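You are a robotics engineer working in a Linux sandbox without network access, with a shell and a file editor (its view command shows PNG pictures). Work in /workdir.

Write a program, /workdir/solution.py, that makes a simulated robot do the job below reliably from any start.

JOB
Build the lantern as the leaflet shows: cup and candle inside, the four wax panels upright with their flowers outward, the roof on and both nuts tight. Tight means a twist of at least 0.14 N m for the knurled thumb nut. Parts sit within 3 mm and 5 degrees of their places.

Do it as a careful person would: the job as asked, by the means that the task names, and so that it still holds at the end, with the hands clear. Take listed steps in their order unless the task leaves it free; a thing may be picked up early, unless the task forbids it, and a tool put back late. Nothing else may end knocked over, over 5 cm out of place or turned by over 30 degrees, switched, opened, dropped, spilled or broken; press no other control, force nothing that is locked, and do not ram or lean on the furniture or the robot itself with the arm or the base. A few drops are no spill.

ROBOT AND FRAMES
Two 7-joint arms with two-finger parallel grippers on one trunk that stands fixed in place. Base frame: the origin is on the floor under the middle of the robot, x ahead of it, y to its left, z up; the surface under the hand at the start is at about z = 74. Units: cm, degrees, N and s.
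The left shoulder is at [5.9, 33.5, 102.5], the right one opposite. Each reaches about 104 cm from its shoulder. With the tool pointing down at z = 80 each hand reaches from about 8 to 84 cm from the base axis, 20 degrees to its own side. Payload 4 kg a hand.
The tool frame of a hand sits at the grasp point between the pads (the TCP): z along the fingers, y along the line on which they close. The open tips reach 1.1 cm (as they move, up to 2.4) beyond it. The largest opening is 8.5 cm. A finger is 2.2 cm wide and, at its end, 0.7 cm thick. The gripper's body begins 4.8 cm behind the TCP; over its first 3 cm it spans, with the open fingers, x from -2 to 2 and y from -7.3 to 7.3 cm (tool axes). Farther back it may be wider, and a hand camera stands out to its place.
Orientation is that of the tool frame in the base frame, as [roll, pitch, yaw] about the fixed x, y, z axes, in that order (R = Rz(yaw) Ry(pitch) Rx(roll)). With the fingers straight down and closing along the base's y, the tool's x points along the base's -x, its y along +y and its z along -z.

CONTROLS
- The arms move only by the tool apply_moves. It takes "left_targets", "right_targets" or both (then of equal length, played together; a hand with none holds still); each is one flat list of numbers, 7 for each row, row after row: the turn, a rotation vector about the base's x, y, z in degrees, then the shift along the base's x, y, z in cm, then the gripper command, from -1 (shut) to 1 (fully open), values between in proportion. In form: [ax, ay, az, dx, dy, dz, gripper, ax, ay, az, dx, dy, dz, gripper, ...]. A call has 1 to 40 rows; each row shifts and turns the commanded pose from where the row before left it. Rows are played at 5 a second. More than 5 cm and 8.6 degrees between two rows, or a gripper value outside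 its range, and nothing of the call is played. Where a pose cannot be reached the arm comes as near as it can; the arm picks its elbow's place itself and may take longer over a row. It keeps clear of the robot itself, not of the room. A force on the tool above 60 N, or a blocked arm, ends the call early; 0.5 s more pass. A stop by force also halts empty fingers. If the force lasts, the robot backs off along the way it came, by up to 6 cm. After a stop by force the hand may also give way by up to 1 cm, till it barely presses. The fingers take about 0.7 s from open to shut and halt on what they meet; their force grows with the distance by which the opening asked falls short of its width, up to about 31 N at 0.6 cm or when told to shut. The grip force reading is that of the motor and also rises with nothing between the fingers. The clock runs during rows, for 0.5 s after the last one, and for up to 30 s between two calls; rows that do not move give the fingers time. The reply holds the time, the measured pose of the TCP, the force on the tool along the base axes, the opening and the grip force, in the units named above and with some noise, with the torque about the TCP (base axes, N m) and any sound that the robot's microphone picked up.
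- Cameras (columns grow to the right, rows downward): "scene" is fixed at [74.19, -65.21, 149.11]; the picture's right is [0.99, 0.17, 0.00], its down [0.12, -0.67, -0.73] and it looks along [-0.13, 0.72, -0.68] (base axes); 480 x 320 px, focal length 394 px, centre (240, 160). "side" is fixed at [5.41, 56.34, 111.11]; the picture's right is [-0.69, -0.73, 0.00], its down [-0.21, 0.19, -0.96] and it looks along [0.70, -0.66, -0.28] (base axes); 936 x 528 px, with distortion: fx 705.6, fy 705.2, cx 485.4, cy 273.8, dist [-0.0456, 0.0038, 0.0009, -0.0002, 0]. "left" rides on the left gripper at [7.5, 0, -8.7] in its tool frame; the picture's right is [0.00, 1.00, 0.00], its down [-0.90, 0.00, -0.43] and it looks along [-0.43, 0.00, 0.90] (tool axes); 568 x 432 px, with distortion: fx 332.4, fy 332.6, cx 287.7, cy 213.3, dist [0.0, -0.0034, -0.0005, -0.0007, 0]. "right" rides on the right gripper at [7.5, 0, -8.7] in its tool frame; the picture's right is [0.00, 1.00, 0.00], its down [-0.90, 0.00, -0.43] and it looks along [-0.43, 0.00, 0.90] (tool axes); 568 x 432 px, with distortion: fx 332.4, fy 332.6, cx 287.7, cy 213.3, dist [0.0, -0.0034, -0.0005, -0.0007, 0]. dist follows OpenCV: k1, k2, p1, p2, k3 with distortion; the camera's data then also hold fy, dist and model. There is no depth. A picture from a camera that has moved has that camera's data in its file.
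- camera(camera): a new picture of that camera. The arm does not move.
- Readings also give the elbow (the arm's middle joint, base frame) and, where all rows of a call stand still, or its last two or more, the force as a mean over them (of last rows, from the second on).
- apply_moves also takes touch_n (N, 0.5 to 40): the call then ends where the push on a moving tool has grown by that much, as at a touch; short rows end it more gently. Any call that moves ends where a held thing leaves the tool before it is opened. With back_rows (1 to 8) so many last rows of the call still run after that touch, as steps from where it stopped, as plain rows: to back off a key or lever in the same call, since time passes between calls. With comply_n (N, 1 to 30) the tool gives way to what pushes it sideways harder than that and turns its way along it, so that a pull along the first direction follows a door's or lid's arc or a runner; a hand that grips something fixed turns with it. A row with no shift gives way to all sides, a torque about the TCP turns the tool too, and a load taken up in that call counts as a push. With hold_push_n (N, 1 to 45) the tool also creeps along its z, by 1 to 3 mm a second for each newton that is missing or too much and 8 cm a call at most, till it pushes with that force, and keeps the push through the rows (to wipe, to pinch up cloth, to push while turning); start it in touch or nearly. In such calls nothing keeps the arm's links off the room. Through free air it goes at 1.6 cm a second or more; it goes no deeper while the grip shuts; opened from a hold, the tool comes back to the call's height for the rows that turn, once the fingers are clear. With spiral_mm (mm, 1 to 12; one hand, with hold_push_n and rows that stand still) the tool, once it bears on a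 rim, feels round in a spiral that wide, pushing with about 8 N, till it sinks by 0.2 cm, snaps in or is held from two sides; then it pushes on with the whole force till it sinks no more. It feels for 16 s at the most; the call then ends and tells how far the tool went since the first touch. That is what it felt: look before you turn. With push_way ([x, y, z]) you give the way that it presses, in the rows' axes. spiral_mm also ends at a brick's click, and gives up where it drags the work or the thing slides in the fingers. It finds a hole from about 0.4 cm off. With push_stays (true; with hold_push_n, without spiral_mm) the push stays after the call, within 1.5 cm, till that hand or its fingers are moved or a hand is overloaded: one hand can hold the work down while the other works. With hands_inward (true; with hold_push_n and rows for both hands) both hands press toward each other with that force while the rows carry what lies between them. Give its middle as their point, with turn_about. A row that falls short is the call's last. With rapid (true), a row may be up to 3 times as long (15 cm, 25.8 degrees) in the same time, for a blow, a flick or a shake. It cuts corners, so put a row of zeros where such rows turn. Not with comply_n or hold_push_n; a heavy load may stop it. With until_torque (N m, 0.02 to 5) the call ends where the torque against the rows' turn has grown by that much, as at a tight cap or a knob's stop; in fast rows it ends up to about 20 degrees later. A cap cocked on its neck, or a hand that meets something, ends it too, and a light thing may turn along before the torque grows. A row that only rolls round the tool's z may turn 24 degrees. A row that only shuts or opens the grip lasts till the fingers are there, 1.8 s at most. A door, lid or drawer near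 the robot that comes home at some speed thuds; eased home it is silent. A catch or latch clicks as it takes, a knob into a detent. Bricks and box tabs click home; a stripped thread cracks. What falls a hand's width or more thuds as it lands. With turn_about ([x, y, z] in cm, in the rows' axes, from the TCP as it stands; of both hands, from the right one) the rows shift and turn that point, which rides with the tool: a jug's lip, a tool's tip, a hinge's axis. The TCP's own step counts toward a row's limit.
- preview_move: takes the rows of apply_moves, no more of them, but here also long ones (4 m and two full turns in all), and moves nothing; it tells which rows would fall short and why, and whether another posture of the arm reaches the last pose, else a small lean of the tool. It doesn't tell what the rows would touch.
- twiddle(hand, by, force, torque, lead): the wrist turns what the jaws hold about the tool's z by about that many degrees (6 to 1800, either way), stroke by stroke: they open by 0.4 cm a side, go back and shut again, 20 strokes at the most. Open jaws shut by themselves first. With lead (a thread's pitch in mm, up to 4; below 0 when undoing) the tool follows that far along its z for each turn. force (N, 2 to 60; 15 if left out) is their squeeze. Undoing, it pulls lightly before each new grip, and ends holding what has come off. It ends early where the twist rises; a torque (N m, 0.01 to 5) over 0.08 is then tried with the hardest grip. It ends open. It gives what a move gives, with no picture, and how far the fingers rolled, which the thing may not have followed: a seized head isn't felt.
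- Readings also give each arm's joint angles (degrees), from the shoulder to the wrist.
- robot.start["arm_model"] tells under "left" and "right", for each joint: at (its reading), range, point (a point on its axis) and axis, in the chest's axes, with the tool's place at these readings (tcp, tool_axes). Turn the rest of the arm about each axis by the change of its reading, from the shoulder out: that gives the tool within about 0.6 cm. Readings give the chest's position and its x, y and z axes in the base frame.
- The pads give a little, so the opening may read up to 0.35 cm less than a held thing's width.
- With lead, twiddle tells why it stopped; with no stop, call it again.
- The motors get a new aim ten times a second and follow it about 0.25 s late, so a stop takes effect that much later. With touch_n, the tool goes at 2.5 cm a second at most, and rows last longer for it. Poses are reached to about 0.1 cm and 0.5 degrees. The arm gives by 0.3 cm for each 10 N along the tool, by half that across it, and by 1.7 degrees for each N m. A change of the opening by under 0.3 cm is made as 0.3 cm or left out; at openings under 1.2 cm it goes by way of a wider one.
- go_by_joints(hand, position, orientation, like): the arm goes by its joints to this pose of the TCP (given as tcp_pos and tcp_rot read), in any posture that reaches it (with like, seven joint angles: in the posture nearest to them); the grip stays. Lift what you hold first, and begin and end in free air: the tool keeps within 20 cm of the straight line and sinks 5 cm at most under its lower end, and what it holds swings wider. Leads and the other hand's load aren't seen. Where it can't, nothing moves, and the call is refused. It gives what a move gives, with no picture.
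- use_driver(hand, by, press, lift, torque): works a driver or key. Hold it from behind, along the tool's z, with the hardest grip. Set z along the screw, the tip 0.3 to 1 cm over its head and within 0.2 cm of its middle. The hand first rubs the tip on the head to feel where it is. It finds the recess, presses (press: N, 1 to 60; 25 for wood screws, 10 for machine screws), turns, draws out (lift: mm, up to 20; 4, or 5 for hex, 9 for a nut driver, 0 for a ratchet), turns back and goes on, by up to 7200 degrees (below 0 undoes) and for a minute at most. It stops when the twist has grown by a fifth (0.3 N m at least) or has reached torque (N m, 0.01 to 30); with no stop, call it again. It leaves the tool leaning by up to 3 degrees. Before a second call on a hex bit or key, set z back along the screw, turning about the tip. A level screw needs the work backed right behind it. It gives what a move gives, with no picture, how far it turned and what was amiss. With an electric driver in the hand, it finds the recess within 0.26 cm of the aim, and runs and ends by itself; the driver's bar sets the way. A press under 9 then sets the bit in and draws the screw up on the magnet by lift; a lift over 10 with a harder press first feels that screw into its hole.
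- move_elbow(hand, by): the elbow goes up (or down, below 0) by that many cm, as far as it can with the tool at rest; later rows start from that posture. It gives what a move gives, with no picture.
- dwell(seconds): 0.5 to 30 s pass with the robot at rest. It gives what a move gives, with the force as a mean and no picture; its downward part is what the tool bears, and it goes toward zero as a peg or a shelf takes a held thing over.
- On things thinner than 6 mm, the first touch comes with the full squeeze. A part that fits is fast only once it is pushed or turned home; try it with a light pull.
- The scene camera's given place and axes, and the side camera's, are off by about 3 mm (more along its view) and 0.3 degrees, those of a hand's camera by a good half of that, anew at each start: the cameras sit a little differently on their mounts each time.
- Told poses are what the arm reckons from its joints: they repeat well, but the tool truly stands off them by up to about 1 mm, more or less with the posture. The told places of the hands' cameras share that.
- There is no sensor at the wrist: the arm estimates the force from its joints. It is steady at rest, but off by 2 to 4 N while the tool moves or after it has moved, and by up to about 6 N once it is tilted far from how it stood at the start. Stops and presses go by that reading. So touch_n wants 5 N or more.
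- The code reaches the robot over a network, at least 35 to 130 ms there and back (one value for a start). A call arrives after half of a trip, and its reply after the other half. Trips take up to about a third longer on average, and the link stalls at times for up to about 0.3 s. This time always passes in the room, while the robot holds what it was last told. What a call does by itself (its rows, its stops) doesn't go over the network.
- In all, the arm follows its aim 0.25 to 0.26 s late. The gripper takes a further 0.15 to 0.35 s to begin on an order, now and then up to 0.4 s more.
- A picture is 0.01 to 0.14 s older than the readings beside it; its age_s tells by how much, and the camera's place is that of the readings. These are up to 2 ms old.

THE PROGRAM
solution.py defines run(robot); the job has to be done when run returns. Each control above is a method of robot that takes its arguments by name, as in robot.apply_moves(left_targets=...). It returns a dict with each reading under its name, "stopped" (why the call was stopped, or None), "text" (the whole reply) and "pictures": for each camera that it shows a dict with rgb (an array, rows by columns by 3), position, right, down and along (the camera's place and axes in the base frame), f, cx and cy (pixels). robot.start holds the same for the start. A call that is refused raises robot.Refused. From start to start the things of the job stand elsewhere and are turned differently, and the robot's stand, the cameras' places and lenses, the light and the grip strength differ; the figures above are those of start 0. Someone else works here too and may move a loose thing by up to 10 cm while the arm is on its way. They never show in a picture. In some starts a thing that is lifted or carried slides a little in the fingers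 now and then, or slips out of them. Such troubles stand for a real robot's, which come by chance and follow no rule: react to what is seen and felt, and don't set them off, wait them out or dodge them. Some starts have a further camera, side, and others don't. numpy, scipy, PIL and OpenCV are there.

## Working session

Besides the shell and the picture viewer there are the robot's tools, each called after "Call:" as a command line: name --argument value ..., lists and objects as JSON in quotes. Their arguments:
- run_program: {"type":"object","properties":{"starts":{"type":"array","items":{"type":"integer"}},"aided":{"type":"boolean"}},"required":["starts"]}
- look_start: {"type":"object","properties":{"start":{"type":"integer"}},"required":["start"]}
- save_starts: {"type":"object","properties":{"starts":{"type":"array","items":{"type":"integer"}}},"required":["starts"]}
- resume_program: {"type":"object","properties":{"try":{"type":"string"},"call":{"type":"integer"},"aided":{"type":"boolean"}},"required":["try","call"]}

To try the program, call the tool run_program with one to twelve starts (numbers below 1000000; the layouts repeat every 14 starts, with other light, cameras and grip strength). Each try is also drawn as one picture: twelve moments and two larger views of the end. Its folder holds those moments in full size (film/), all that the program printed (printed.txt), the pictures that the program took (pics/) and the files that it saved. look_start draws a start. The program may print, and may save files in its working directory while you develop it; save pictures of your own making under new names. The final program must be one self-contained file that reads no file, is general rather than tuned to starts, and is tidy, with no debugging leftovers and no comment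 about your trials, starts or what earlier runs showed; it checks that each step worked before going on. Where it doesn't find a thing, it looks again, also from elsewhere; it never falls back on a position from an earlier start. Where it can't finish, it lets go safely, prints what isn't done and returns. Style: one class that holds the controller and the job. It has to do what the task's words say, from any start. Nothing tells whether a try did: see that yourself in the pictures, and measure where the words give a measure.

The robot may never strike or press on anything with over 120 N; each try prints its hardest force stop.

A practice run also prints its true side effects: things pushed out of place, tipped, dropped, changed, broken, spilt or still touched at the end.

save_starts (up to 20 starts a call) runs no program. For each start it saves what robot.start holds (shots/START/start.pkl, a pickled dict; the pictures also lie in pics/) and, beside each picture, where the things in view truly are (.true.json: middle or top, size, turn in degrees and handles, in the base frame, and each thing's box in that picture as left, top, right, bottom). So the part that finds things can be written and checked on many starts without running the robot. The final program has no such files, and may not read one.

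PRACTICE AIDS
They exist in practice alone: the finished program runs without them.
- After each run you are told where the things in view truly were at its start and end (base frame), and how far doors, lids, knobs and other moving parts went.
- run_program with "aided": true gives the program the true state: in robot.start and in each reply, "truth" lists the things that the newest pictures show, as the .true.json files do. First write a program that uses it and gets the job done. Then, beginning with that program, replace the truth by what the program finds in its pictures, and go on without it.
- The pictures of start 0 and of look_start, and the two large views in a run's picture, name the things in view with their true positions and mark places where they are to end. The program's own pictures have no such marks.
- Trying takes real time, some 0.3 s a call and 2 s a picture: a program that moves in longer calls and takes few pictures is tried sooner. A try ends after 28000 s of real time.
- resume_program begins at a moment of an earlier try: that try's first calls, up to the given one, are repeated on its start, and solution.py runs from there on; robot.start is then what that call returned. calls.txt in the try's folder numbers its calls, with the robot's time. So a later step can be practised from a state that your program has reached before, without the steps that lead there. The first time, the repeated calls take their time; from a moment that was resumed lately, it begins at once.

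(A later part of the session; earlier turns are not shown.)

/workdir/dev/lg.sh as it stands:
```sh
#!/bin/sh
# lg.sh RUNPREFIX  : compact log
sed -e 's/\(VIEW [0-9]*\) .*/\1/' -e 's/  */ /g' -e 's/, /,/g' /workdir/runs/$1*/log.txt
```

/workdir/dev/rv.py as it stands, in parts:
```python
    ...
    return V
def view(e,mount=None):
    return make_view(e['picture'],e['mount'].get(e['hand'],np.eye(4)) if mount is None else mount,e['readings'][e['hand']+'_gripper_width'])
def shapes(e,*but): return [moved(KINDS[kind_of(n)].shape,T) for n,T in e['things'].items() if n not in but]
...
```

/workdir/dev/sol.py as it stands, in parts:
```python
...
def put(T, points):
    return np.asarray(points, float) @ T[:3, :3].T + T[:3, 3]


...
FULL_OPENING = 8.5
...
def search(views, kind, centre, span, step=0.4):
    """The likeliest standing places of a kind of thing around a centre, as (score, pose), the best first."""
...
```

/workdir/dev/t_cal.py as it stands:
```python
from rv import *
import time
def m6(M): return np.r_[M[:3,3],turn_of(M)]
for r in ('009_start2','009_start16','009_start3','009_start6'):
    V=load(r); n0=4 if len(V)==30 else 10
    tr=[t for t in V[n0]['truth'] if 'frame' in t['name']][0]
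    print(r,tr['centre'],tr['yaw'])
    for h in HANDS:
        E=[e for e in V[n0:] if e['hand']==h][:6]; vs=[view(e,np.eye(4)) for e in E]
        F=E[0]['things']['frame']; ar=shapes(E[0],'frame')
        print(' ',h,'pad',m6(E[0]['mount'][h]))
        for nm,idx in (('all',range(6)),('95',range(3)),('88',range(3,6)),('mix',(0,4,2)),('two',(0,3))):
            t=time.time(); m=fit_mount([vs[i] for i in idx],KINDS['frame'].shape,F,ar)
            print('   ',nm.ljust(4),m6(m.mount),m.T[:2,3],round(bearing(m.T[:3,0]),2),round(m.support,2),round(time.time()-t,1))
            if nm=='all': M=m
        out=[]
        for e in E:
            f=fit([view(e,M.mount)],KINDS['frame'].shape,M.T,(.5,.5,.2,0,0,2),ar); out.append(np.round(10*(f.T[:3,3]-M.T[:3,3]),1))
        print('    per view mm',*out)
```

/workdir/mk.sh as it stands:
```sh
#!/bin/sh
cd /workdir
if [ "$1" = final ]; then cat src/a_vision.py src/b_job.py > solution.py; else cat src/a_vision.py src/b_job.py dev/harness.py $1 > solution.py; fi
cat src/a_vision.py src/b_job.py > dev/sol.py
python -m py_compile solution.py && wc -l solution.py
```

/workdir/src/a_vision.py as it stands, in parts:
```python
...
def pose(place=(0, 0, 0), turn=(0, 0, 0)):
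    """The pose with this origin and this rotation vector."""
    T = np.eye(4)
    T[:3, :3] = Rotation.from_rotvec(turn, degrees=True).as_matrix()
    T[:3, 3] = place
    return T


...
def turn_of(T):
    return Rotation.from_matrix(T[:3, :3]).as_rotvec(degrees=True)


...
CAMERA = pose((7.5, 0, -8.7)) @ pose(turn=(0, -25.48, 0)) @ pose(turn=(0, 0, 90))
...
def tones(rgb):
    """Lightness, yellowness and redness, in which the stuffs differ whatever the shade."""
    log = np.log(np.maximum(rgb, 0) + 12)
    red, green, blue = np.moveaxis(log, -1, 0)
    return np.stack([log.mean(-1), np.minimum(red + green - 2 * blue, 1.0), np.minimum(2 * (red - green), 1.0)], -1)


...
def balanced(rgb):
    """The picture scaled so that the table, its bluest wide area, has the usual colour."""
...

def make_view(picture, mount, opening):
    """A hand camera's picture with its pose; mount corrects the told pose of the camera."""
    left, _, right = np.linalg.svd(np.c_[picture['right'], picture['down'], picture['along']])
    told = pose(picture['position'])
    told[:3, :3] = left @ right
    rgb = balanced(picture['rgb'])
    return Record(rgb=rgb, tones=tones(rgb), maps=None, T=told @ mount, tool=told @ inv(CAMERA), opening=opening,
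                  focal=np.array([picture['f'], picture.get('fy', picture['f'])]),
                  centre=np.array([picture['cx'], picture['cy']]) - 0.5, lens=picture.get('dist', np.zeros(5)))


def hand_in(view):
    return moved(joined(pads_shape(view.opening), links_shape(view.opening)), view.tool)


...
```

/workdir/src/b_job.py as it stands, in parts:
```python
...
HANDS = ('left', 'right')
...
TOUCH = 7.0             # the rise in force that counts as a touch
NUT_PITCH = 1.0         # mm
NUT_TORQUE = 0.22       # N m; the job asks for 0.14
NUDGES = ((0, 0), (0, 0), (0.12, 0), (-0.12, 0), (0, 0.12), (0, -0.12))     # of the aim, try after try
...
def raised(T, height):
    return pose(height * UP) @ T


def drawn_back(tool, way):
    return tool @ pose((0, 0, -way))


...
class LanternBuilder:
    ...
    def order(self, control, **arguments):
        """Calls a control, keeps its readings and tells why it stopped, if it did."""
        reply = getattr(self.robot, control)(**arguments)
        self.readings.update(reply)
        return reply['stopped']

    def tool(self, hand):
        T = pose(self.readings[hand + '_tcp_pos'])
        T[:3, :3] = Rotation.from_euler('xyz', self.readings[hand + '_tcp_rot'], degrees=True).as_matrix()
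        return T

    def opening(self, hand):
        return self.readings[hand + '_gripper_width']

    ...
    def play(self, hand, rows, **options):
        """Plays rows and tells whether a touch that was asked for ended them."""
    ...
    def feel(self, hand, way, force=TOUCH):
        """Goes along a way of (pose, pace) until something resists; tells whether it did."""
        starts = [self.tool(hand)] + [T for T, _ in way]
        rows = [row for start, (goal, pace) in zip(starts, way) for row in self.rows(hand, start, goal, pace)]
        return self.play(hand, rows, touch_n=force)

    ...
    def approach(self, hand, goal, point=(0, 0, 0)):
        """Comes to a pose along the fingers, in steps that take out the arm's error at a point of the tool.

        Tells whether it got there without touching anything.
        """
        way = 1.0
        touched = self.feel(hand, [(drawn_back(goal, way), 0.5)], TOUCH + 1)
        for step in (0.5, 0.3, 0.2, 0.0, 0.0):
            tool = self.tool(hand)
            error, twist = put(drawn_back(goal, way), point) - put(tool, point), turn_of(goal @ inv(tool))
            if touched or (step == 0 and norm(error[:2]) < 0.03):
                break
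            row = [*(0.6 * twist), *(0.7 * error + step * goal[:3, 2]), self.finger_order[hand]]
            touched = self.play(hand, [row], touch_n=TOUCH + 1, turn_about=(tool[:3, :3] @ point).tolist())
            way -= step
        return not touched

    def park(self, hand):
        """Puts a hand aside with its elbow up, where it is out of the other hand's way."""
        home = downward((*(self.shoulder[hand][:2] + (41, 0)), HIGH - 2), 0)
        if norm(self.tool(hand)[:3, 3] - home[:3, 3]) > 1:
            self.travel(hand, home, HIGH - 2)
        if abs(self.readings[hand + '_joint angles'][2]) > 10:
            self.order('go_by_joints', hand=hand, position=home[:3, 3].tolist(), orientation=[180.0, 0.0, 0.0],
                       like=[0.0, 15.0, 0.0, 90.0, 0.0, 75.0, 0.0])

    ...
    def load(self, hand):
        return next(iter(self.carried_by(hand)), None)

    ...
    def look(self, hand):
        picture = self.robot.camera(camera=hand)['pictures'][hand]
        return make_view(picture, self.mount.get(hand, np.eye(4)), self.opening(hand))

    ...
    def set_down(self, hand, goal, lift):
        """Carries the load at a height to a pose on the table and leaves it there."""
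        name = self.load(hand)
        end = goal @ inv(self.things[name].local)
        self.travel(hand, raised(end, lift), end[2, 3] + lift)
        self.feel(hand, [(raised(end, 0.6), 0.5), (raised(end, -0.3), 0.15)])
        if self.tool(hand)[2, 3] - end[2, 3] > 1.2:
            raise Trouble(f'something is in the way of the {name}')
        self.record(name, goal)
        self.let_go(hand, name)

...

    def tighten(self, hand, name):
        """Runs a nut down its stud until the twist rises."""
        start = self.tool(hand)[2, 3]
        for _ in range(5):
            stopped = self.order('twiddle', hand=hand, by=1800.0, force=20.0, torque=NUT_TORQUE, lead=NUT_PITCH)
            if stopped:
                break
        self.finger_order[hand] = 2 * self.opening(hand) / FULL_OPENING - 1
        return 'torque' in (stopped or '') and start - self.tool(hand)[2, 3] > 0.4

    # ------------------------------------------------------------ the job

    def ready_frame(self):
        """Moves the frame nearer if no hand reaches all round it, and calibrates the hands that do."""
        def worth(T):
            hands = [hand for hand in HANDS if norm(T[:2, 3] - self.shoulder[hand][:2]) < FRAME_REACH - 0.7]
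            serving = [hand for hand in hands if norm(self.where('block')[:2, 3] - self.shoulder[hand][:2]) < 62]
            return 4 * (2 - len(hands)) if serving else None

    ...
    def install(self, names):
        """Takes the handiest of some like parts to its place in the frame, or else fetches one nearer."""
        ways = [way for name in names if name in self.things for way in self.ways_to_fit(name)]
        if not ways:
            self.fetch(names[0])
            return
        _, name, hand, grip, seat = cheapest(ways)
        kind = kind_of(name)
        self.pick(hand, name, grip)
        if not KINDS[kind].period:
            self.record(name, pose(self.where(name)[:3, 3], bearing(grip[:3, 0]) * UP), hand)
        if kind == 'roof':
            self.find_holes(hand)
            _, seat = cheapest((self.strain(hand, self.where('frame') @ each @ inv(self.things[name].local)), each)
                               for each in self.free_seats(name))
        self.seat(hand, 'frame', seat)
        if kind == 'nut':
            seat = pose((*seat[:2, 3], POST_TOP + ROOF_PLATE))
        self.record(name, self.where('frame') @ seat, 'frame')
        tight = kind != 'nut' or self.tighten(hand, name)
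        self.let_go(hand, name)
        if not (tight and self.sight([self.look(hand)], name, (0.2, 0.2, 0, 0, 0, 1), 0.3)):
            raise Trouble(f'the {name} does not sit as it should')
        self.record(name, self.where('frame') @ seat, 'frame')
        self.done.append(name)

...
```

```bash
cd /workdir && python - <<'E'
s=open('src/a_vision.py').read()
old=s[s.index('def make_view('):s.index('def hand_in(')]
new='''def make_view(picture, tool, mount, opening):
    """A hand camera's picture with its pose; mount corrects the camera's nominal place on the tool."""
    rgb = balanced(picture['rgb'])
    return Record(rgb=rgb, tones=tones(rgb), maps=None, T=tool @ CAMERA @ mount, tool=tool, opening=opening,
                  focal=np.array([picture['f'], picture.get('fy', picture['f'])]),
                  centre=np.array([picture['cx'], picture['cy']]) - 0.5, lens=picture.get('dist', np.zeros(5)))


'''
s=s.replace(old,new); open('src/a_vision.py','w').write(s)
s=open('src/b_job.py').read()
s=s.replace("make_view(picture, self.mount.get","make_view(picture, self.tool(hand), self.mount.get"); open('src/b_job.py','w').write(s)
s=open('dev/rv.py').read()
s=s.replace("def view(e,mount=None):\n    return make_view(e['picture'],","def tool(e):\n    h=e['hand']; T=pose(e['readings'][h+'_tcp_pos']); T[:3,:3]=Rotation.from_euler('xyz',e['readings'][h+'_tcp_rot'],degrees=True).as_matrix(); return T\ndef view(e,mount=None):\n    return make_view(e['picture'],tool(e),")
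open('dev/rv.py','w').write(s)
E
./mk.sh; cd dev; sed -i "s/for nm,idx in .*/for nm,idx in (('all',range(6)),('95',range(3)),('88',range(3,6))):/" t_cal.py; python t_cal.py | grep -v pad; python - <<'E'
from rv import *
for r in ('009_start2','009_start3','009_start6','009_start16','010_start198'):
  V=load(r)
  for h in HANDS:
    D=[]
    for e in V:
        if e['hand']!=h: continue
        p=e['picture']; u,_,w=np.linalg.svd(np.c_[p['right'],p['down'],p['along']]); T=pose(p['position']); T[:3,:3]=u@w; T=T@inv(CAMERA)
        D.append(np.r_[T[:3,3]-tool(e)[:3,3],turn_of(T@inv(tool(e)))])
    print(r,h,np.round(np.mean(D,0),2),np.round(np.std(D,0),2))
E
```

```text
1238 solution.py
009_start2 [56.0, 0.9, 79.0] 135.0
    all  [0.02  0.136 0.042 0.154 0.114 0.005] [55.998  0.984] 135.13 0.84 1.3
    95   [0.027 0.186 0.052 0.253 0.096 0.021] [56.008  0.991] 135.09 0.87 0.5
    88   [0.027 0.136 0.039 0.164 0.095 0.053] [55.993  0.981] 135.08 0.83 0.7
    per view mm [ 0.1  0.1 -0.3] [ 0.2  0.  -0.3] [0.  0.1 0.4] [-0.1  0.   0.1] [-0.1 -0.1 -0.2] [ 0.1  0.1 -0.1]
    all  [ 0.101  0.049 -0.033  0.027  0.044 -0.055] [55.92   0.952] 135.05 0.86 1.1
    95   [ 0.098  0.101 -0.051  0.109  0.042 -0.034] [55.923  0.951] 135.03 0.88 0.5
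    88   [ 0.095  0.057 -0.026  0.065  0.06  -0.014] [55.919  0.952] 135.01 0.85 0.6
    per view mm [-0.1 -0.1 -0.1] [ 0.1  0.1 -0.4] [ 0.1 -0.1 -0.3] [ 0.1 -0.   0.1] [-0.   0.1  0.2] [-0. -0.  0.]
009_start16 [56.0, 0.9, 79.0] 135.0
    all  [ 0.231  0.006  0.034  0.205 -0.026 -0.001] [55.977  0.947] 135.1 0.78 1.1
    95   [ 0.213  0.001  0.001  0.165  0.01  -0.021] [55.982  0.944] 135.14 0.82 0.5
    88   [ 0.219  0.01   0.039  0.23   0.015 -0.015] [55.973  0.949] 135.12 0.76 0.7
    per view mm [-0.  -0.1 -0.5] [-0.2  0.1 -0.6] [0.3 0.3 0.1] [-0.1  0.1  0.2] [-0.1 -0.   0. ] [ 0.1  0.  -0. ]
    all  [-0.07   0.043 -0.533  0.074  0.085  0.017] [56.008  0.948] 135.09 0.82 1.1
    95   [-0.076  0.072 -0.548  0.126  0.088  0.062] [56.01   0.948] 135.06 0.86 0.4
    88   [-0.075  0.025 -0.524  0.025  0.104  0.028] [56.006  0.948] 135.08 0.79 0.6
    per view mm [ 0.1  0.  -0.3] [-0.1 -0.1 -0.1] [ 0.1  0.1 -0.3] [ 0.2  0.  -0.1] [-0.2  0.1  0.1] [ 0.  -0.2  0.2]
009_start3 [60.0, 0.0, 79.0] -58.0
    all  [ 0.057  0.082 -0.071 -0.116  0.201  0.183] [60.027 -0.018] 121.72 0.81 1.1
    95   [ 0.05   0.13  -0.078 -0.038  0.227  0.08 ] [60.046  0.002] 121.87 0.88 0.5
    88   [ 0.043  0.1   -0.064 -0.039  0.248  0.127] [60.018 -0.026] 121.77 0.82 0.6
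    per view mm [ 0.3  0.2 -0.4] [ 0.1  0.1 -0.1] [0.4 0.6 0.1] [ 0.1  0.1 -0. ] [-0.3 -0.1 -0. ] [ 0.1 -0.1  0.2]
    all  [ 0.087  0.165 -0.098 -0.138 -0.065 -0.089] [60.     0.033] 122.1 0.87 1.1
    95   [ 0.084  0.193 -0.092 -0.1   -0.066 -0.094] [60.015  0.042] 122.13 0.86 0.4
    88   [ 0.071  0.203 -0.101 -0.007 -0.016 -0.035] [59.995  0.028] 122.05 0.88 0.7
    per view mm [ 0.2 -0.1 -0.1] [0.1 0.1 0.1] [ 0.1  0.2 -0.1] [ 0.1 -0.1 -0.2] [-0.1  0.   0.2] [-0.1 -0.   0. ]
009_start6 [59.8, 3.0, 79.0] -142.0
    all  [-0.105  0.242 -0.144  0.223  0.071 -0.053] [59.825  2.972] 38.41 0.82 1.1
    95   [-0.074  0.238 -0.172  0.2    0.002  0.009] [59.811  2.965] 38.35 0.86 0.4
    88   [-0.083  0.231 -0.137  0.192 -0.002 -0.025] [59.834  2.978] 38.36 0.79 0.6
    per view mm [-0.  -0.1 -0.5] [-0.2  0.  -0.3] [-0.2 -0.1  0. ] [0.2 0.  0.1] [0.2 0.1 0.5] [-0.1 -0.1 -0.2]
    all  [ 0.058  0.105  0.081 -0.077 -0.1   -0.198] [59.834  2.968] 38.22 0.83 1.2
    95   [ 0.03   0.151  0.057 -0.013 -0.056 -0.132] [59.823  2.962] 38.18 0.87 0.4
    88   [ 0.064  0.125  0.087 -0.    -0.119 -0.087] [59.838  2.969] 38.11 0.84 0.7
    per view mm [-0.2 -0.1 -0.3] [ 0.   0.1 -0.4] [ 0.  -0.1 -0.4] [ 0.1 -0.  -0. ] [-0.   0.   0.1] [0.  0.  0.1]
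009_start2 left [ 0.09 -0.1   0.02  0.    0.08 -0.04] [0.02 0.01 0.01 0.03 0.03 0.03]
009_start2 right [-0.09 -0.06 -0.02  0.01  0.08 -0.03] [0.01 0.01 0.02 0.03 0.02 0.02]
009_start3 left [ 0.12 -0.01  0.02 -0.02  0.02 -0.02] [0.02 0.01 0.02 0.03 0.02 0.04]
009_start3 right [-0.03 -0.08 -0.01 -0.02  0.01 -0.03] [0.02 0.01 0.02 0.03 0.03 0.03]
009_start6 left [-0.08  0.11  0.02 -0.03 -0.08 -0.05] [0.02 0.02 0.02 0.03 0.03 0.03]
009_start6 right [ 0.11  0.04 -0.02 -0.04 -0.1  -0.03] [0.01 0.01 0.02 0.03 0.03 0.03]
009_start16 left [ 0.13 -0.02  0.03  0.05  0.02  0.06] [0.01 0.02 0.02 0.03 0.03 0.03]
009_start16 right [-0.04 -0.08 -0.02  0.02  0.04  0.04] [0.02 0.02 0.02 0.02 0.02 0.03]
010_start198 left [ 0.13  0.06  0.01 -0.04 -0.07  0.06] [0.01 0.02 0.01 0.03 0.03 0.03]
010_start198 right [ 0.04 -0.1  -0.02 -0.03 -0.07  0.06] [0.02 0.02 0.02 0.03 0.03 0.03]
```

```bash
cd /workdir && python - <<'E'
s=open('src/b_job.py').read()
def rep(a,b):
    global s
    assert s.count(a)==1,(a,s.count(a)); s=s.replace(a,b)
def swap(start,end,new):
    global s
    i=s.index(start); j=s.index(end,i); s=s[:i]+new+s[j:]
swap("        way = 1.0\n        touched = self.feel(","    def park(",'''        way = 0.8
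        touched = self.feel(hand, [(drawn_back(goal, way), 0.5)], TOUCH + 1)
        for step in (0.4, 0.4, 0.0, 0.0):
            error = put(drawn_back(goal, way), point) - put(self.tool(hand), point)
            if touched or (step == 0 and norm(error[:2]) < 0.07):
                break
            row = [0, 0, 0, *(0.6 * error + step * goal[:3, 2]), self.finger_order[hand]]
            touched = self.play(hand, [row], touch_n=TOUCH + 1)
            way -= step
        return not touched

''')
rep("(raised(end, -0.3), 0.15)])\n        if","(raised(end, -0.3), 0.15)], 2 * TOUCH)\n        if")
rep("NUT_TORQUE = 0.22       # N m; the job asks for 0.14","SNUG, TIGHT = 0.15, 0.22    # N m; the job asks for 0.14")
swap("    def tighten(","    # ------------------------------------------------------------ the job",'''    def tighten(self, hand):
        """Runs a nut down its stud and tells whether it came to rest with the twist that the job asks for."""
        def turn(angle, torque):
            stopped = self.order('twiddle', hand=hand, by=angle, force=20.0, torque=torque, lead=NUT_PITCH)
            self.finger_order[hand] = 2 * self.opening(hand) / FULL_OPENING - 1
            return stopped or ''

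        start = self.tool(hand)[2, 3]
        for _ in range(6):
            stopped = turn(1800.0, SNUG)
            if 'torque' in stopped and start - self.tool(hand)[2, 3] > 0.45:
                turn(120.0, TIGHT)
                return True
            if 'nothing' in stopped:
                break
        return False

''')
rep("self.tighten(hand, name)","self.tighten(hand)")
open('src/b_job.py','w').write(s)
E
./mk.sh; cat > dev/summ.py <<'E'
import sys,glob,re
for d in sorted(sum([glob.glob(f'/workdir/runs/{a}*') for a in sys.argv[1:]],[])):
    L=open(d+'/log.txt').read().split('\n'); out=[]; cur=None; low=[]
    for i,l in enumerate(L):
        if l.startswith('  > seat'): cur=[prev,0,None]; out.append(cur)
        if l.startswith('  > pick'): prev=l.split()[3][:4]+l.split()[2][0].upper()
        if l.startswith('  > shift'): out.append(['SHIFT-'+l.split()[2][:4],-1,None])
        if l.startswith('  > survey'): out.append(['SURVEY',-1,None]); cur=None
        if l.startswith('  > let_go') or l.startswith('  > tighten'): cur=None
        if cur and 'VIEW' in l: cur[1]+=1
        m=re.search(r'L<\[ *\S+ +\S+ +(\S+) *\]',l)
        if cur and m: cur[2]=m.group(1)
        m=re.search(r'fit (\w+) sup (\S+) n (\d+)',l)
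        if m and float(m.group(2))<0.6 and not any('VIEW' not in q and 'fit' not in q for q in []): low.append(f'{m.group(1)[:4]}{m.group(2)}')
        if l.startswith('  ! ') and not L[i-1].startswith('  ! '): out.append(['!!'+l[4:70],-1,None])
        if 'heard' in l: out.append(['HEARD'+l.split('heard:')[1][:12],-1,None])
    print(d.split('/')[-1],' '.join(a+(f'x{n}' if n>1 else '')+(f'@{z[1:]}' if z else '') for a,n,z in out),'| low:',*low[:12])
E
```

```text
1244 solution.py
```

Call:
run_program --starts '[210,211,213,214,215,217]' --aided true

```text
start 210: the program ran to its end; ended at 517 s after 306 calls; force stops 0; side effects: none; picture: runs/014_start210/film.png
truly, at the start (base frame, cm): lantern frame middle [67.8, 8.7, 79.0], turned -160.0 degrees; candle cup middle [64.6, -17.5, 75.1], turned 61.0 degrees; votive candle middle [71.1, -21.2, 76.7], turned -114.0 degrees; flower wax panel middle [51.1, 16.0, 78.2], turned -40.0 degrees; flower wax panel middle [54.1, 19.6, 78.2], turned -40.0 degrees; flower wax panel middle [57.2, 23.3, 78.2], turned -40.0 degrees; flower wax panel middle [60.3, 27.0, 78.2], turned -40.0 degrees; lantern roof middle [83.4, -9.5, 76.3], turned -53.0 degrees; knurled thumb nut middle [59.7, -4.6, 74.8], turned 74.0 degrees; knurled thumb nut middle [79.6, 0.6, 74.8], turned -45.0 degrees; slotted panel block middle [55.7, 21.5, 75.0], turned -40.0 degrees; lantern leaflet middle [80.9, 29.8, 87.3], turned -40.0 degrees
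truly, at the end (base frame, cm): lantern frame middle [62.3, 8.3, 79.0], turned -132.0 degrees; candle cup middle [62.3, 8.4, 76.0], turned -19.0 degrees; votive candle middle [62.3, 8.4, 77.8], turned -176.0 degrees; flower wax panel middle [59.4, 5.1, 79.0], turned -42.0 degrees; flower wax panel middle [65.6, 5.4, 79.0], turned 48.0 degrees; flower wax panel middle [54.1, 21.3, 76.2], turned -40.0 degrees; flower wax panel middle [60.3, 27.0, 78.2], turned -40.0 degrees; lantern roof middle [83.4, -9.5, 76.3], turned -53.0 degrees; knurled thumb nut middle [59.7, -4.6, 74.8], turned 74.0 degrees; knurled thumb nut middle [79.6, 0.6, 74.8], turned -45.0 degrees; slotted panel block middle [55.7, 21.5, 75.0], turned -40.0 degrees; lantern leaflet middle [80.9, 29.8, 87.3], turned -40.0 degrees
Setback: the candle is no longer where it was.
Setback: the panel 2 does not go into its seat.
Setback: the panel 2 does not go into its seat.
The hands could not be put away: the panel 2 slipped out of the fingers.
Not done: panel 1, panel 2, roof, nut 1, nut 2.

start 211: the program ran to its end; ended at 663 s after 386 calls; force stops 0; side effects: none; picture: runs/014_start211/film.png
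truly, at the start (base frame, cm): lantern frame middle [70.0, 4.1, 79.0], turned 109.0 degrees; candle cup middle [67.8, -17.2, 75.1], turned -165.0 degrees; votive candle middle [73.5, -12.5, 76.7], turned -127.0 degrees; flower wax panel middle [45.8, 6.6, 78.2], turned -37.0 degrees; flower wax panel middle [48.7, 10.5, 78.2], turned -37.0 degrees; flower wax panel middle [51.6, 14.3, 78.2], turned -37.0 degrees; flower wax panel middle [54.5, 18.1, 78.2], turned -37.0 degrees; lantern roof middle [88.5, -16.5, 76.3], turned 117.0 degrees; knurled thumb nut middle [76.2, -20.4, 74.8], turned -16.0 degrees; knurled thumb nut middle [51.5, -10.4, 74.8], turned -89.0 degrees; slotted panel block middle [50.2, 12.4, 75.0], turned -37.0 degrees
truly, at the end (base frame, cm): lantern frame middle [57.8, -1.3, 79.0], turned 138.0 degrees; candle cup middle [57.8, -1.3, 76.0], turned -132.0 degrees; votive candle middle [57.8, -1.3, 77.8], turned -94.0 degrees; flower wax panel middle [54.8, -4.6, 79.0], turned -42.0 degrees; flower wax panel middle [61.0, -4.3, 79.0], turned 48.0 degrees; flower wax panel middle [54.5, 1.6, 79.0], turned -132.0 degrees; flower wax panel middle [54.5, 18.2, 78.2], turned -37.0 degrees; lantern roof middle [88.5, -16.5, 76.3], turned 117.0 degrees; knurled thumb nut middle [76.2, -20.4, 74.8], turned -16.0 degrees; knurled thumb nut middle [51.5, -10.4, 74.8], turned -89.0 degrees; slotted panel block middle [50.2, 12.4, 75.0], turned -37.0 degrees
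Setback: the panel 4 slipped out of the fingers.
Setback: the panel 2 does not go into its seat.
Setback: the panel 1 does not go into its seat.
Not done: panel 1, roof, nut 1, nut 2.

start 213: the program ran to its end; ended at 854 s after 411 calls; force stops 0; side effects: none; picture: runs/014_start213/film.png
truly, at the start (base frame, cm): lantern frame middle [60.0, 0.0, 79.0], turned -58.0 degrees; candle cup middle [71.6, -29.1, 75.1], turned -77.0 degrees; votive candle middle [71.2, 5.1, 76.7], turned 126.0 degrees; flower wax panel middle [49.4, 10.1, 78.2], turned -28.0 degrees; flower wax panel middle [51.7, 14.3, 78.2], turned -28.0 degrees; flower wax panel middle [53.9, 18.5, 78.2], turned -28.0 degrees; flower wax panel middle [56.2, 22.8, 78.2], turned -28.0 degrees; lantern roof middle [79.3, -13.0, 76.3], turned 161.0 degrees; knurled thumb nut middle [34.5, 4.5, 74.8], turned 148.0 degrees; knurled thumb nut middle [46.3, -6.6, 74.8], turned -38.0 degrees; slotted panel block middle [52.8, 16.4, 75.0], turned -28.0 degrees
truly, at the end (base frame, cm): lantern frame middle [58.8, -1.1, 79.0], turned -58.0 degrees; candle cup middle [58.8, -1.2, 76.0], turned -45.0 degrees; votive candle middle [58.9, -1.1, 77.8], turned 69.0 degrees; flower wax panel middle [55.1, -3.5, 79.0], turned -58.0 degrees; flower wax panel middle [61.2, -4.9, 79.0], turned 32.0 degrees; flower wax panel middle [56.5, 2.6, 79.0], turned -148.0 degrees; flower wax panel middle [62.5, 1.2, 79.0], turned 122.0 degrees; lantern roof middle [58.8, -1.1, 85.0], turned 123.0 degrees; knurled thumb nut middle [52.5, 0.3, 83.8], turned 89.0 degrees; knurled thumb nut middle [46.3, -6.6, 74.8], turned -127.0 degrees; slotted panel block middle [52.7, 16.4, 75.0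], turned -28.0 degrees; lantern leaflet middle [84.0, 20.3, 87.3], turned -50.0 degrees
Setback: the nut 2 does not sit as it should.
Setback: the nut 1 does not go into its seat.
Setback: the nut 1 does not go into its seat.
Not done: nut 1, nut 2.

start 214: the program ran to its end; ended at 233 s after 112 calls; force stops 0; side effects: none; picture: runs/014_start214/film.png
truly, at the start (base frame, cm): lantern frame middle [66.9, 6.8, 79.0], turned 128.0 degrees; candle cup middle [66.1, -8.4, 75.1], turned 90.0 degrees; votive candle middle [74.9, -3.0, 76.7], turned 21.0 degrees; flower wax panel middle [46.4, 14.0, 78.2], turned -48.0 degrees; flower wax panel middle [50.0, 17.3, 78.2], turned -48.0 degrees; flower wax panel middle [53.5, 20.5, 78.2], turned -48.0 degrees; flower wax panel middle [57.1, 23.7, 78.2], turned -48.0 degrees; lantern roof middle [91.1, -4.8, 76.3], turned 160.0 degrees; knurled thumb nut middle [72.1, -22.2, 74.8], turned 72.0 degrees; knurled thumb nut middle [54.2, 5.1, 74.8], turned 155.0 degrees; slotted panel block middle [51.8, 18.9, 75.0], turned -48.0 degrees
truly, at the end (base frame, cm): lantern frame middle [62.6, 10.5, 79.0], turned 128.0 degrees; candle cup middle [66.1, -8.4, 75.1], turned 90.0 degrees; votive candle middle [74.9, -3.0, 76.7], turned 21.0 degrees; flower wax panel middle [46.4, 14.0, 78.2], turned -48.0 degrees; flower wax panel middle [50.0, 17.3, 78.2], turned -48.0 degrees; flower wax panel middle [53.5, 20.5, 78.2], turned -48.0 degrees; flower wax panel middle [57.1, 23.7, 78.2], turned -48.0 degrees; lantern roof middle [91.1, -4.8, 76.3], turned 160.0 degrees; knurled thumb nut middle [72.1, -22.2, 74.8], turned 72.0 degrees; knurled thumb nut middle [54.2, 5.1, 74.8], turned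 155.0 degrees; slotted panel block middle [51.8, 18.9, 75.0], turned -48.0 degrees
Setback: the cup is no longer where it was.
Setback: the cup is no longer where it was.
Setback: the cup is no longer where it was.
Not done: cup, candle, panel 1, panel 2, panel 3, panel 4, roof, nut 1, nut 2.

start 215: the program ran to its end; ended at 237 s after 141 calls; force stops 0; side effects: none; picture: runs/014_start215/film.png
truly, at the start (base frame, cm): lantern frame middle [58.8, -5.4, 79.0], turned 166.0 degrees; candle cup middle [74.8, -13.4, 75.1], turned -21.0 degrees; votive candle middle [81.3, -10.0, 76.7], turned 125.0 degrees; flower wax panel middle [42.1, 5.1, 78.2], turned -62.0 degrees; flower wax panel middle [46.4, 7.4, 78.2], turned -62.0 degrees; flower wax panel middle [50.6, 9.6, 78.2], turned -62.0 degrees; flower wax panel middle [54.9, 11.8, 78.2], turned -62.0 degrees; lantern roof middle [70.9, -33.4, 76.3], turned -38.0 degrees; knurled thumb nut middle [57.7, -21.9, 74.8], turned 84.0 degrees; knurled thumb nut middle [36.5, -2.3, 74.8], turned 171.0 degrees; slotted panel block middle [48.5, 8.5, 75.0], turned -62.0 degrees
truly, at the end (base frame, cm): lantern frame middle [58.8, -5.4, 79.0], turned 166.0 degrees; candle cup middle [58.7, -5.3, 76.0], turned -51.0 degrees; votive candle middle [58.8, -5.3, 77.8], turned 100.0 degrees; flower wax panel middle [54.5, -4.3, 79.0], turned -104.0 degrees; flower wax panel middle [46.1, 7.4, 78.2], turned -63.0 degrees; flower wax panel middle [50.6, 9.5, 78.2], turned -63.0 degrees; flower wax panel middle [54.8, 11.8, 78.2], turned -62.0 degrees; lantern roof middle [70.9, -33.4, 76.3], turned -38.0 degrees; knurled thumb nut middle [57.7, -21.9, 74.8], turned 84.0 degrees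; knurled thumb nut middle [36.5, -2.3, 74.8], turned 171.0 degrees; slotted panel block middle [48.5, 8.4, 75.0], turned -63.0 degrees
Setback: the panel 3 slipped out of the fingers.
Setback: the panel 3 is no longer where it was.
Setback: the panel 3 is no longer where it was.
Not done: panel 1, panel 2, panel 3, roof, nut 1, nut 2.

start 217: the program ran to its end; ended at 425 s after 254 calls; force stops 0; side effects: wl panel2 is still touched; picture: runs/014_start217/film.png
truly, at the start (base frame, cm): lantern frame middle [73.3, 15.5, 79.0], turned 173.0 degrees; candle cup middle [61.2, -9.4, 75.1], turned 131.0 degrees; votive candle middle [56.1, 6.5, 76.7], turned 137.0 degrees; flower wax panel middle [47.2, 15.6, 78.2], turned -55.0 degrees; flower wax panel middle [51.1, 18.4, 78.2], turned -55.0 degrees; flower wax panel middle [55.0, 21.2, 78.2], turned -55.0 degrees; flower wax panel middle [59.0, 23.9, 78.2], turned -55.0 degrees; lantern roof middle [86.8, -3.5, 76.3], turned -44.0 degrees; knurled thumb nut middle [92.3, 4.7, 74.8], turned -58.0 degrees; knurled thumb nut middle [69.5, -4.5, 74.8], turned 137.0 degrees; slotted panel block middle [53.1, 19.8, 75.0], turned -55.0 degrees
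truly, at the end (base frame, cm): lantern frame middle [67.2, 29.4, 79.0], turned -143.0 degrees; candle cup middle [67.3, 29.5, 76.0], turned -146.0 degrees; votive candle middle [67.2, 29.5, 77.8], turned -153.0 degrees; flower wax panel middle [46.8, 15.4, 78.2], turned -55.0 degrees; flower wax panel middle [63.7, 26.9, 79.0], turned -53.0 degrees; flower wax panel middle [54.7, 21.4, 88.0], turned -55.0 degrees; flower wax panel middle [58.8, 23.8, 78.2], turned -55.0 degrees; lantern roof middle [86.8, -3.5, 76.3], turned -44.0 degrees; knurled thumb nut middle [92.3, 4.7, 74.8], turned -58.0 degrees; knurled thumb nut middle [69.5, -4.5, 74.8], turned 137.0 degrees; slotted panel block middle [52.9, 19.7, 75.0], turned -55.0 degrees; lantern leaflet middle [93.9, 29.1, 87.3], turned -49.0 degrees
Setback: the panel 4 slipped out of the fingers.
Setback: the panel 2 does not go into its seat.
Setback: the block is no longer where it was.
The hands could not be put away: the block is no longer where it was.
Not done: panel 1, panel 2, panel 4, roof, nut 1, nut 2.
```

```bash
cd /workdir; python dev/summ.py 014; for s in 211 215 217; do echo == $s; dev/lg.sh 014_start$s | grep -B4 -m1 "slipped" | cut -c1-330; done
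```

```text
014_start210 SURVEY SHIFT-fram SHIFT-cup cupL@4.99 SHIFT-cand !!pick: the candle is no longer where it was SURVEY SHIFT-cand candL@5.25 paneL@5.47 paneL@5.44 paneLx6@3.32 !!seat: the panel 2 does not go into its seat paneLx6@6.27 !!seat: the panel 2 does not go into its seat paneL@1.71 !!seat: the panel 2 slipped out of the fingers | low: fram0.57 bloc0.51 roof0.52 cup0.48 nut0.54 fram0.59 bloc0.50 roof0.58 cup0.50 nut0.56 nut0.51 cup0.59
014_start211 SURVEY SHIFT-fram cupR@4.95 candR@5.21 paneL@5.99 !!seat: the panel 4 slipped out of the fingers SURVEY paneL@5.41 paneR@5.47 paneLx6@3.31 !!seat: the panel 2 does not go into its seat paneL@4.75 SURVEY paneL@5.43 paneLx6@3.42 !!seat: the panel 1 does not go into its seat paneLx6@4.64 | low: fram0.56 bloc0.51 cup0.39 nut0.52 nut0.52 fram0.56 bloc0.52 bloc0.53 bloc0.56 pane0.57 bloc0.59 bloc0.58
014_start213 SURVEY SHIFT-fram cupR@4.98 candL@5.23 paneL@5.44 paneR@5.44 paneL@5.46 paneL@5.48 SHIFT-roof roofR@2.7 nutR@3.63 !!install: the nut 2 does not sit as it should SURVEY nutLx6@3.99 !!seat: the nut 1 does not go into its seat SURVEY nutLx6@3.98 !!seat: the nut 1 does not go into its seat | low: fram0.55 fram0.59 bloc0.47 fram0.59 othe0.00 othe0.06 othe0.00 nut0.56 othe0.12 othe0.00 nut0.59 othe0.00
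014_start214 SURVEY SHIFT-fram SHIFT-cup !!pick: the cup is no longer where it was SURVEY SHIFT-cup !!pick: the cup is no longer where it was SURVEY SHIFT-cup !!pick: the cup is no longer where it was | low: bloc0.50 cup0.45 cand0.54 nut0.57 bloc0.54 cup0.40 cand0.55 nut0.50 nut0.52 cup0.57 cup0.41 bloc0.56
014_start215 SURVEY SHIFT-cup cupR@4.9 SHIFT-cand candR@5.15 paneR@5.41 paneR@3.92 !!seat: the panel 3 slipped out of the fingers SURVEY !!pick: the panel 3 is no longer where it was SURVEY !!pick: the panel 3 is no longer where it was | low: bloc0.47 roof0.52 cup0.42 nut0.50 bloc0.47 pane0.47 bloc0.49 pane0.48
014_start217 SURVEY SHIFT-fram cupL@4.65 candL@5.29 paneL@4.59 !!seat: the panel 4 slipped out of the fingers SURVEY paneL@5.39 paneLx6@3.29 !!seat: the panel 2 does not go into its seat paneL@4.68 !!seat: the block is no longer where it was paneLx6@4.71 !!seat: the block is no longer where it was | low: bloc0.47 cup0.54 bloc0.48 cup0.46 bloc0.44 bloc0.47 bloc0.42 bloc0.57 bloc0.55 bloc0.55 bloc0.56 bloc0.56
== 211
 #89 apply l n1 t157.2 p[45.73,6.58,82.01] r[180.0,0.0,-36.8] F[0.4,-0.8,0.2] w2.09 g0.1 J3,7 -11.3,-5.4 
 #90 apply l n1 t158.5 p[45.73,6.58,82.01] r[180.0,0.0,-36.8] F[0.5,-0.8,0.3] w0.52 g22.4 J3,7 -11.3,-5.4 
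 > seat left frame <[0. 4.4 1.4] y180.0 t0.0>
 #91 apply l n12 t160.4 p[48.02,3.64,93.4] r[-179.9,0.2,-38.7] F[-1.1,-0.1,-0.2] w0.0 g20.3 J3,7 -13.3,-2.8 stopped in row 7 (left hand): the held thing left the tool; the commanded pose is now the measured one L<[48. 3.67 85.99] y-38.9 t0.2>
 ! seat: the panel 4 slipped out of the fingers
== 215
 #110 apply r n1 t174.0 p[46.32,7.48,81.93] r[-179.8,-0.3,117.1] F[0.2,-0.3,0.7] w2.08 g0.0 J3,7 -28.9,54.2 
 #111 apply r n1 t175.2 p[46.32,7.48,81.95] r[-179.8,-0.3,117.2] F[0.3,-0.4,1.0] w0.48 g39.8 J3,7 -28.9,54.2 
 > seat right frame <[ 0. -4.4 1.4] y0.0 t0.0>
 #112 apply r n24 t176.6 p[46.3,7.38,91.27] r[-179.8,-0.3,117.1] F[0.9,-1.0,-0.7] w0.0 g34.8 J3,7 -31.2,56.9 stopped in row 5 (right hand): the held thing left the tool; the commanded pose is now the measured one L<[46.33 7.32 83.92] y-62.8 t0.0>
 ! seat: the panel 3 slipped out of the fingers
== 217
 #93 apply l n1 t165.4 p[47.18,15.62,82.07] r[179.9,-0.2,-54.5] F[-1.2,0.6,3.1] w2.07 g0.0 J3,7 -15.2,19.8 
 #94 apply l n1 t166.7 p[47.19,15.62,82.08] r[179.9,-0.2,-54.5] F[-1.1,0.7,3.3] w0.48 g39.7 J3,7 -15.2,19.8 
 > seat left frame <[ 4.4 -0. 1.4] y90.0 t0.0>
 #95 apply l n13 t168.0 p[47.18,15.64,92.07] r[-180.0,-0.4,-54.5] F[0.2,2.1,-0.5] w0.0 g34.2 J3,7 -18.1,23.0 stopped in row 5 (left hand): the held thing left the tool; the commanded pose is now the measured one L<[47.18 15.66 84.59] y-54.7 t0.2>
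 ! seat: the panel 4 slipped out of the fingers
```

```bash
cd /workdir; for s in 211 215 217; do echo == $s; grep -B14 -A22 -m1 "slipped" runs/014_start$s/log.txt | grep VIEW | grep -o "VIEW [0-9]*\|panel[^ ]* [^ ]* [^ ]*\|block[^ ]* [^ ]* [^ ]*" | tr '\n' ' ' | sed 's/VIEW/\nVIEW/g'; echo; done; dev/lg.sh 014_start210 | sed -n '/pick left panel 2/,$p' | sed 's/ J3,7 [-0-9.,]*//' | sed -n '14,42p' | cut -c1-190
```

```text
== 211

VIEW 20 panel[45.8, 6.6, 78.2]y-37 panel[48.7, 10.5, 78.2]y-37 panel[51.6, 14.3, 78.2]y-37 panel[54.5, 18.1, 78.2]y-37 block[50.2, 12.4, 75.0]y-37 
VIEW 21 panel[45.8, 6.6, 78.2]y-37 panel[48.7, 10.5, 78.2]y-37 panel[51.6, 14.3, 78.2]y-37 panel[54.5, 18.1, 78.2]y-37 block[50.2, 12.4, 75.0]y-37 
VIEW 22 panel[45.7, 6.7, 78.2]y-38 panel[48.7, 10.5, 78.2]y-37 panel[51.6, 14.3, 78.2]y-37 panel[54.5, 18.1, 78.2]y-37 block[50.2, 12.4, 75.0]y-37 
VIEW 23 panel[45.7, 6.7, 78.2]y-38 panel[48.7, 10.5, 78.2]y-37 panel[51.6, 14.3, 78.2]y-37 panel[54.5, 18.1, 78.2]y-37 block[50.2, 12.4, 75.0]y-37 
VIEW 24 panel[45.7, 6.7, 78.2]y-38 panel[48.7, 10.5, 78.2]y-37 panel[51.6, 14.3, 78.2]y-37 panel[54.5, 18.1, 78.2]y-37 block[50.2, 12.4, 75.0]y-37 
VIEW 25 panel[45.7, 6.7, 78.2]y-38 panel[48.7, 10.5, 78.2]y-37 panel[51.6, 14.3, 78.2]y-37 panel[54.5, 18.1, 78.2]y-37 block[50.2, 12.4, 75.0]y-37 
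== 215

VIEW 23 panel[54.5, -4.3, 79.0]y-104 panel[46.4, 7.4, 78.2]y-62 panel[50.6, 9.6, 78.2]y-62 panel[54.9, 11.8, 78.2]y-62 block[48.5, 8.5, 75.0]y-62 
VIEW 24 panel[54.5, -4.3, 79.0]y-104 panel[46.4, 7.4, 78.2]y-62 panel[50.6, 9.6, 78.2]y-62 panel[54.9, 11.8, 78.2]y-62 block[48.5, 8.5, 75.0]y-62 
VIEW 25 panel[54.5, -4.3, 79.0]y-104 panel[46.1, 7.4, 78.2]y-63t4 panel[50.6, 9.5, 78.2]y-63 panel[54.8, 11.8, 78.2]y-62 block[48.5, 8.4, 75.0]y-63 
VIEW 26 panel[54.5, -4.3, 79.0]y-104 panel[46.1, 7.4, 78.2]y-63t4 panel[50.6, 9.5, 78.2]y-63 panel[54.8, 11.8, 78.2]y-62 block[48.5, 8.4, 75.0]y-63 
VIEW 27 panel[54.5, -4.3, 79.0]y-104 panel[46.1, 7.4, 78.2]y-63t4 panel[50.6, 9.5, 78.2]y-63 panel[54.8, 11.8, 78.2]y-62 block[48.5, 8.4, 75.0]y-63 
VIEW 28 panel[54.5, -4.3, 79.0]y-104 panel[46.1, 7.4, 78.2]y-63t4 panel[50.6, 9.5, 78.2]y-63 panel[54.8, 11.8, 78.2]y-62 block[48.5, 8.4, 75.0]y-63 
== 217

VIEW 23 panel[47.2, 15.6, 78.2]y-55 panel[51.1, 18.4, 78.2]y-55 panel[55.0, 21.2, 78.2]y-55 panel[59.0, 23.9, 78.2]y-55 block[53.1, 19.8, 75.0]y-55 
VIEW 24 panel[47.2, 15.6, 78.2]y-55 panel[51.1, 18.4, 78.2]y-55 panel[55.0, 21.2, 78.2]y-55 panel[59.0, 23.9, 78.2]y-55 block[53.1, 19.8, 75.0]y-55 
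VIEW 25 panel[47.0, 15.5, 78.2]y-55t4 panel[51.1, 18.4, 78.2]y-55 panel[55.0, 21.2, 78.2]y-55 panel[59.0, 23.9, 78.2]y-55 block[53.1, 19.8, 75.0]y-55 
VIEW 26 panel[47.0, 15.5, 78.2]y-55t4 panel[51.1, 18.4, 78.2]y-55 panel[55.0, 21.2, 78.2]y-55 panel[59.0, 23.9, 78.2]y-55 block[53.1, 19.8, 75.0]y-55 
VIEW 27 panel[47.0, 15.5, 78.2]y-55t4 panel[51.1, 18.4, 78.2]y-55 panel[55.0, 21.2, 78.2]y-55 panel[59.0, 23.9, 78.2]y-55 block[53.1, 19.8, 75.0]y-55 
VIEW 28 panel[47.0, 15.5, 78.2]y-55t4 panel[51.1, 18.4, 78.2]y-55 panel[55.0, 21.2, 78.2]y-55 panel[59.0, 23.9, 78.2]y-55 block[53.1, 19.8, 75.0]y-55 
VIEW 29 panel[47.0, 15.5, 78.2]y-55t4 panel[51.1, 18.4, 78.2]y-55 panel[55.0, 21.2, 78.2]y-55 panel[59.0, 23.9, 78.2]y-55 block[53.1, 19.8, 75.0]y-55 
 #196 apply l n19 t351.0 p[59.12,11.3,92.14] r[179.9,-0.2,-132.1] F[0.7,0.0,-1.3] w0.48 g36.8 L<[59.14 11.3 84.71] y-132.4 t0.1>
 #197 VIEW 48
 fit panel sup 0.98 n 88 d [-0.07 -0.04 -0.04] r [0.08 0.16 0.13] -> <[59.07 11.26 84.67] y-132.3 t0.1>
 fit frame sup 0.94 n 277 d [0.06 0.04 0. ] r [ 0. -0. 0.01] -> <[62.39 8.33 74. ] y47.7 t0.0>
 #198 apply l n1 t352.0 p[59.19,11.37,91.83] r[179.9,-0.2,-132.1] F[0.8,0.4,-0.6] w0.48 g37.2 L<[59.14 11.33 84.36] y-132.3 t0.1>
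 #199 apply l n2 t353.0 p[58.75,10.99,91.69] r[-179.7,4.7,-132.0] F[0.6,-0.4,-0.7] w0.48 g36.9 L<[59.16 11.39 84.24] y-132.2 t4.9>
 #200 apply l n1 t353.8 p[58.8,10.94,91.19] r[-179.8,4.6,-132.0] F[-0.3,-0.2,-1.6] w0.48 g37.3 L<[59.2 11.34 83.74] y-132.2 t4.8>
 #201 apply l n1 t354.5 p[58.88,11.06,90.73] r[-179.8,4.6,-132.0] F[1.3,-0.5,-1.3] w0.48 g36.8 L<[59.28 11.46 83.28] y-132.2 t4.8>
 #202 apply l n5 t356.1 p[58.89,10.99,90.16] r[179.9,5.3,-132.0] F[0.9,-1.2,-0.7] w0.48 g37.0 L<[59.32 11.48 82.72] y-132.2 t5.5>
 #203 apply l n16 t359.9 p[59.15,11.32,88.74] r[-179.9,-0.4,-132.5] F[0.4,-0.3,1.0] w0.48 g37.7 L<[59.1 11.24 81.27] y-132.7 t0.3>
 #204 apply l n21 t364.8 p[59.15,11.29,83.23] r[179.8,-0.2,-132.1] F[0.6,-1.6,-0.2] w0.48 g36.9 TOUCH L<[59.09 11.26 75.76] y-132.3 t0.2>
 #205 apply l n16 t368.6 p[59.18,11.31,90.75] r[180.0,0.3,-132.1] F[0.1,-0.5,-0.5] w0.48 g36.7 L<[59.18 11.31 83.28] y-132.3 t0.5>
 #206 apply l n5 t370.1 p[59.15,11.36,92.11] r[179.9,-0.2,-132.1] F[1.3,0.5,-0.5] w0.48 g37.2 L<[59.1 11.32 84.64] y-132.3 t0.1>
 #207 VIEW 49
 fit panel sup 0.90 n 93 d [-0.08 -0.07 -0.17] r [-0.22 0.21 0.09] -> <[59.02 11.25 84.47] y-132.2 t0.4>
 fit frame sup 0.88 n 276 d [-0.02 -0.02 0. ] r [ 0. -0. 0.03] -> <[62.37 8.31 74. ] y47.7 t0.0>
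 #208 apply l n1 t371.1 p[59.16,11.35,92.14] r[180.0,-0.2,-132.1] F[1.4,0.6,-0.6] w0.48 g37.0 L<[59.04 11.23 84.5 ] y-132.2 t0.4>
 #209 apply l n2 t372.1 p[58.82,10.96,91.76] r[-179.8,5.3,-132.1] F[-0.4,-0.1,-1.7] w0.48 g36.9 L<[59.21 11.37 84.14] y-132.2 t5.2>
 #210 apply l n1 t372.9 p[58.82,11.01,91.3] r[-179.9,5.2,-132.0] F[-0.1,0.6,-0.1] w0.48 g37.8 L<[59.19 11.42 83.68] y-132.1 t5.0>
 #211 apply l n1 t373.7 p[58.86,10.98,90.91] r[-179.9,5.1,-132.0] F[-1.0,-1.4,0.2] w0.48 g36.8 L<[59.22 11.38 83.29] y-132.1 t4.9>
 #212 apply l n5 t375.3 p[58.9,10.88,90.77] r[179.8,5.6,-132.1] F[-1.0,-1.1,5.6] w0.48 g36.5 L<[59.28 11.35 83.15] y-132.2 t5.5>
 #213 apply l n18 t378.1 p[58.71,10.6,90.42] r[-179.6,5.6,-132.4] F[-2.1,-2.3,0.2] w0.48 g37.2 TOUCH L<[59.15 11.02 82.8 ] y-132.5 t5.5>
 #214 apply l n2 t379.0 p[58.8,10.67,91.02] r[-179.4,5.9,-132.4] F[0.0,-2.4,-0.7] w0.48 g37.4 L<[59.29 11.1 83.4 ] y-132.5 t5.8>
 #215 apply l n5 t380.6 p[59.19,11.35,92.36] r[179.7,0.0,-131.9] F[-1.2,-0.9,-0.5] w0.48 g37.3 L<[59.06 11.28 84.72] y-132.0 t0.3>
 #216 VIEW 50
 fit panel sup 0.90 n 89 d [ 0.25 0.29 -0.1 ] r [ 1.09 -0.95 0.06] -> <[59.31 11.57 84.62] y-131.9 t1.3>
 fit frame sup 0.92 n 275 d [-0. -0. 0.] r [ 0. -0. 0.06] -> <[62.37 8.31 74. ] y47.8 t0.0>
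 #217 apply l n1 t381.6 p[58.95,11.12,92.06] r[179.9,-1.2,-132.4] F[1.3,0.2,-1.2] w0.48 g36.7 L<[58.98 11.2 84.32] y-132.4 t0.1>
 #218 apply l n2 t382.8 p[58.63,10.66,91.95] r[-179.7,3.7,-132.2] F[0.2,-0.9,-2.3] w0.48 g36.7 L<[59.15 11.19 84.24] y-132.2 t5.0>
```

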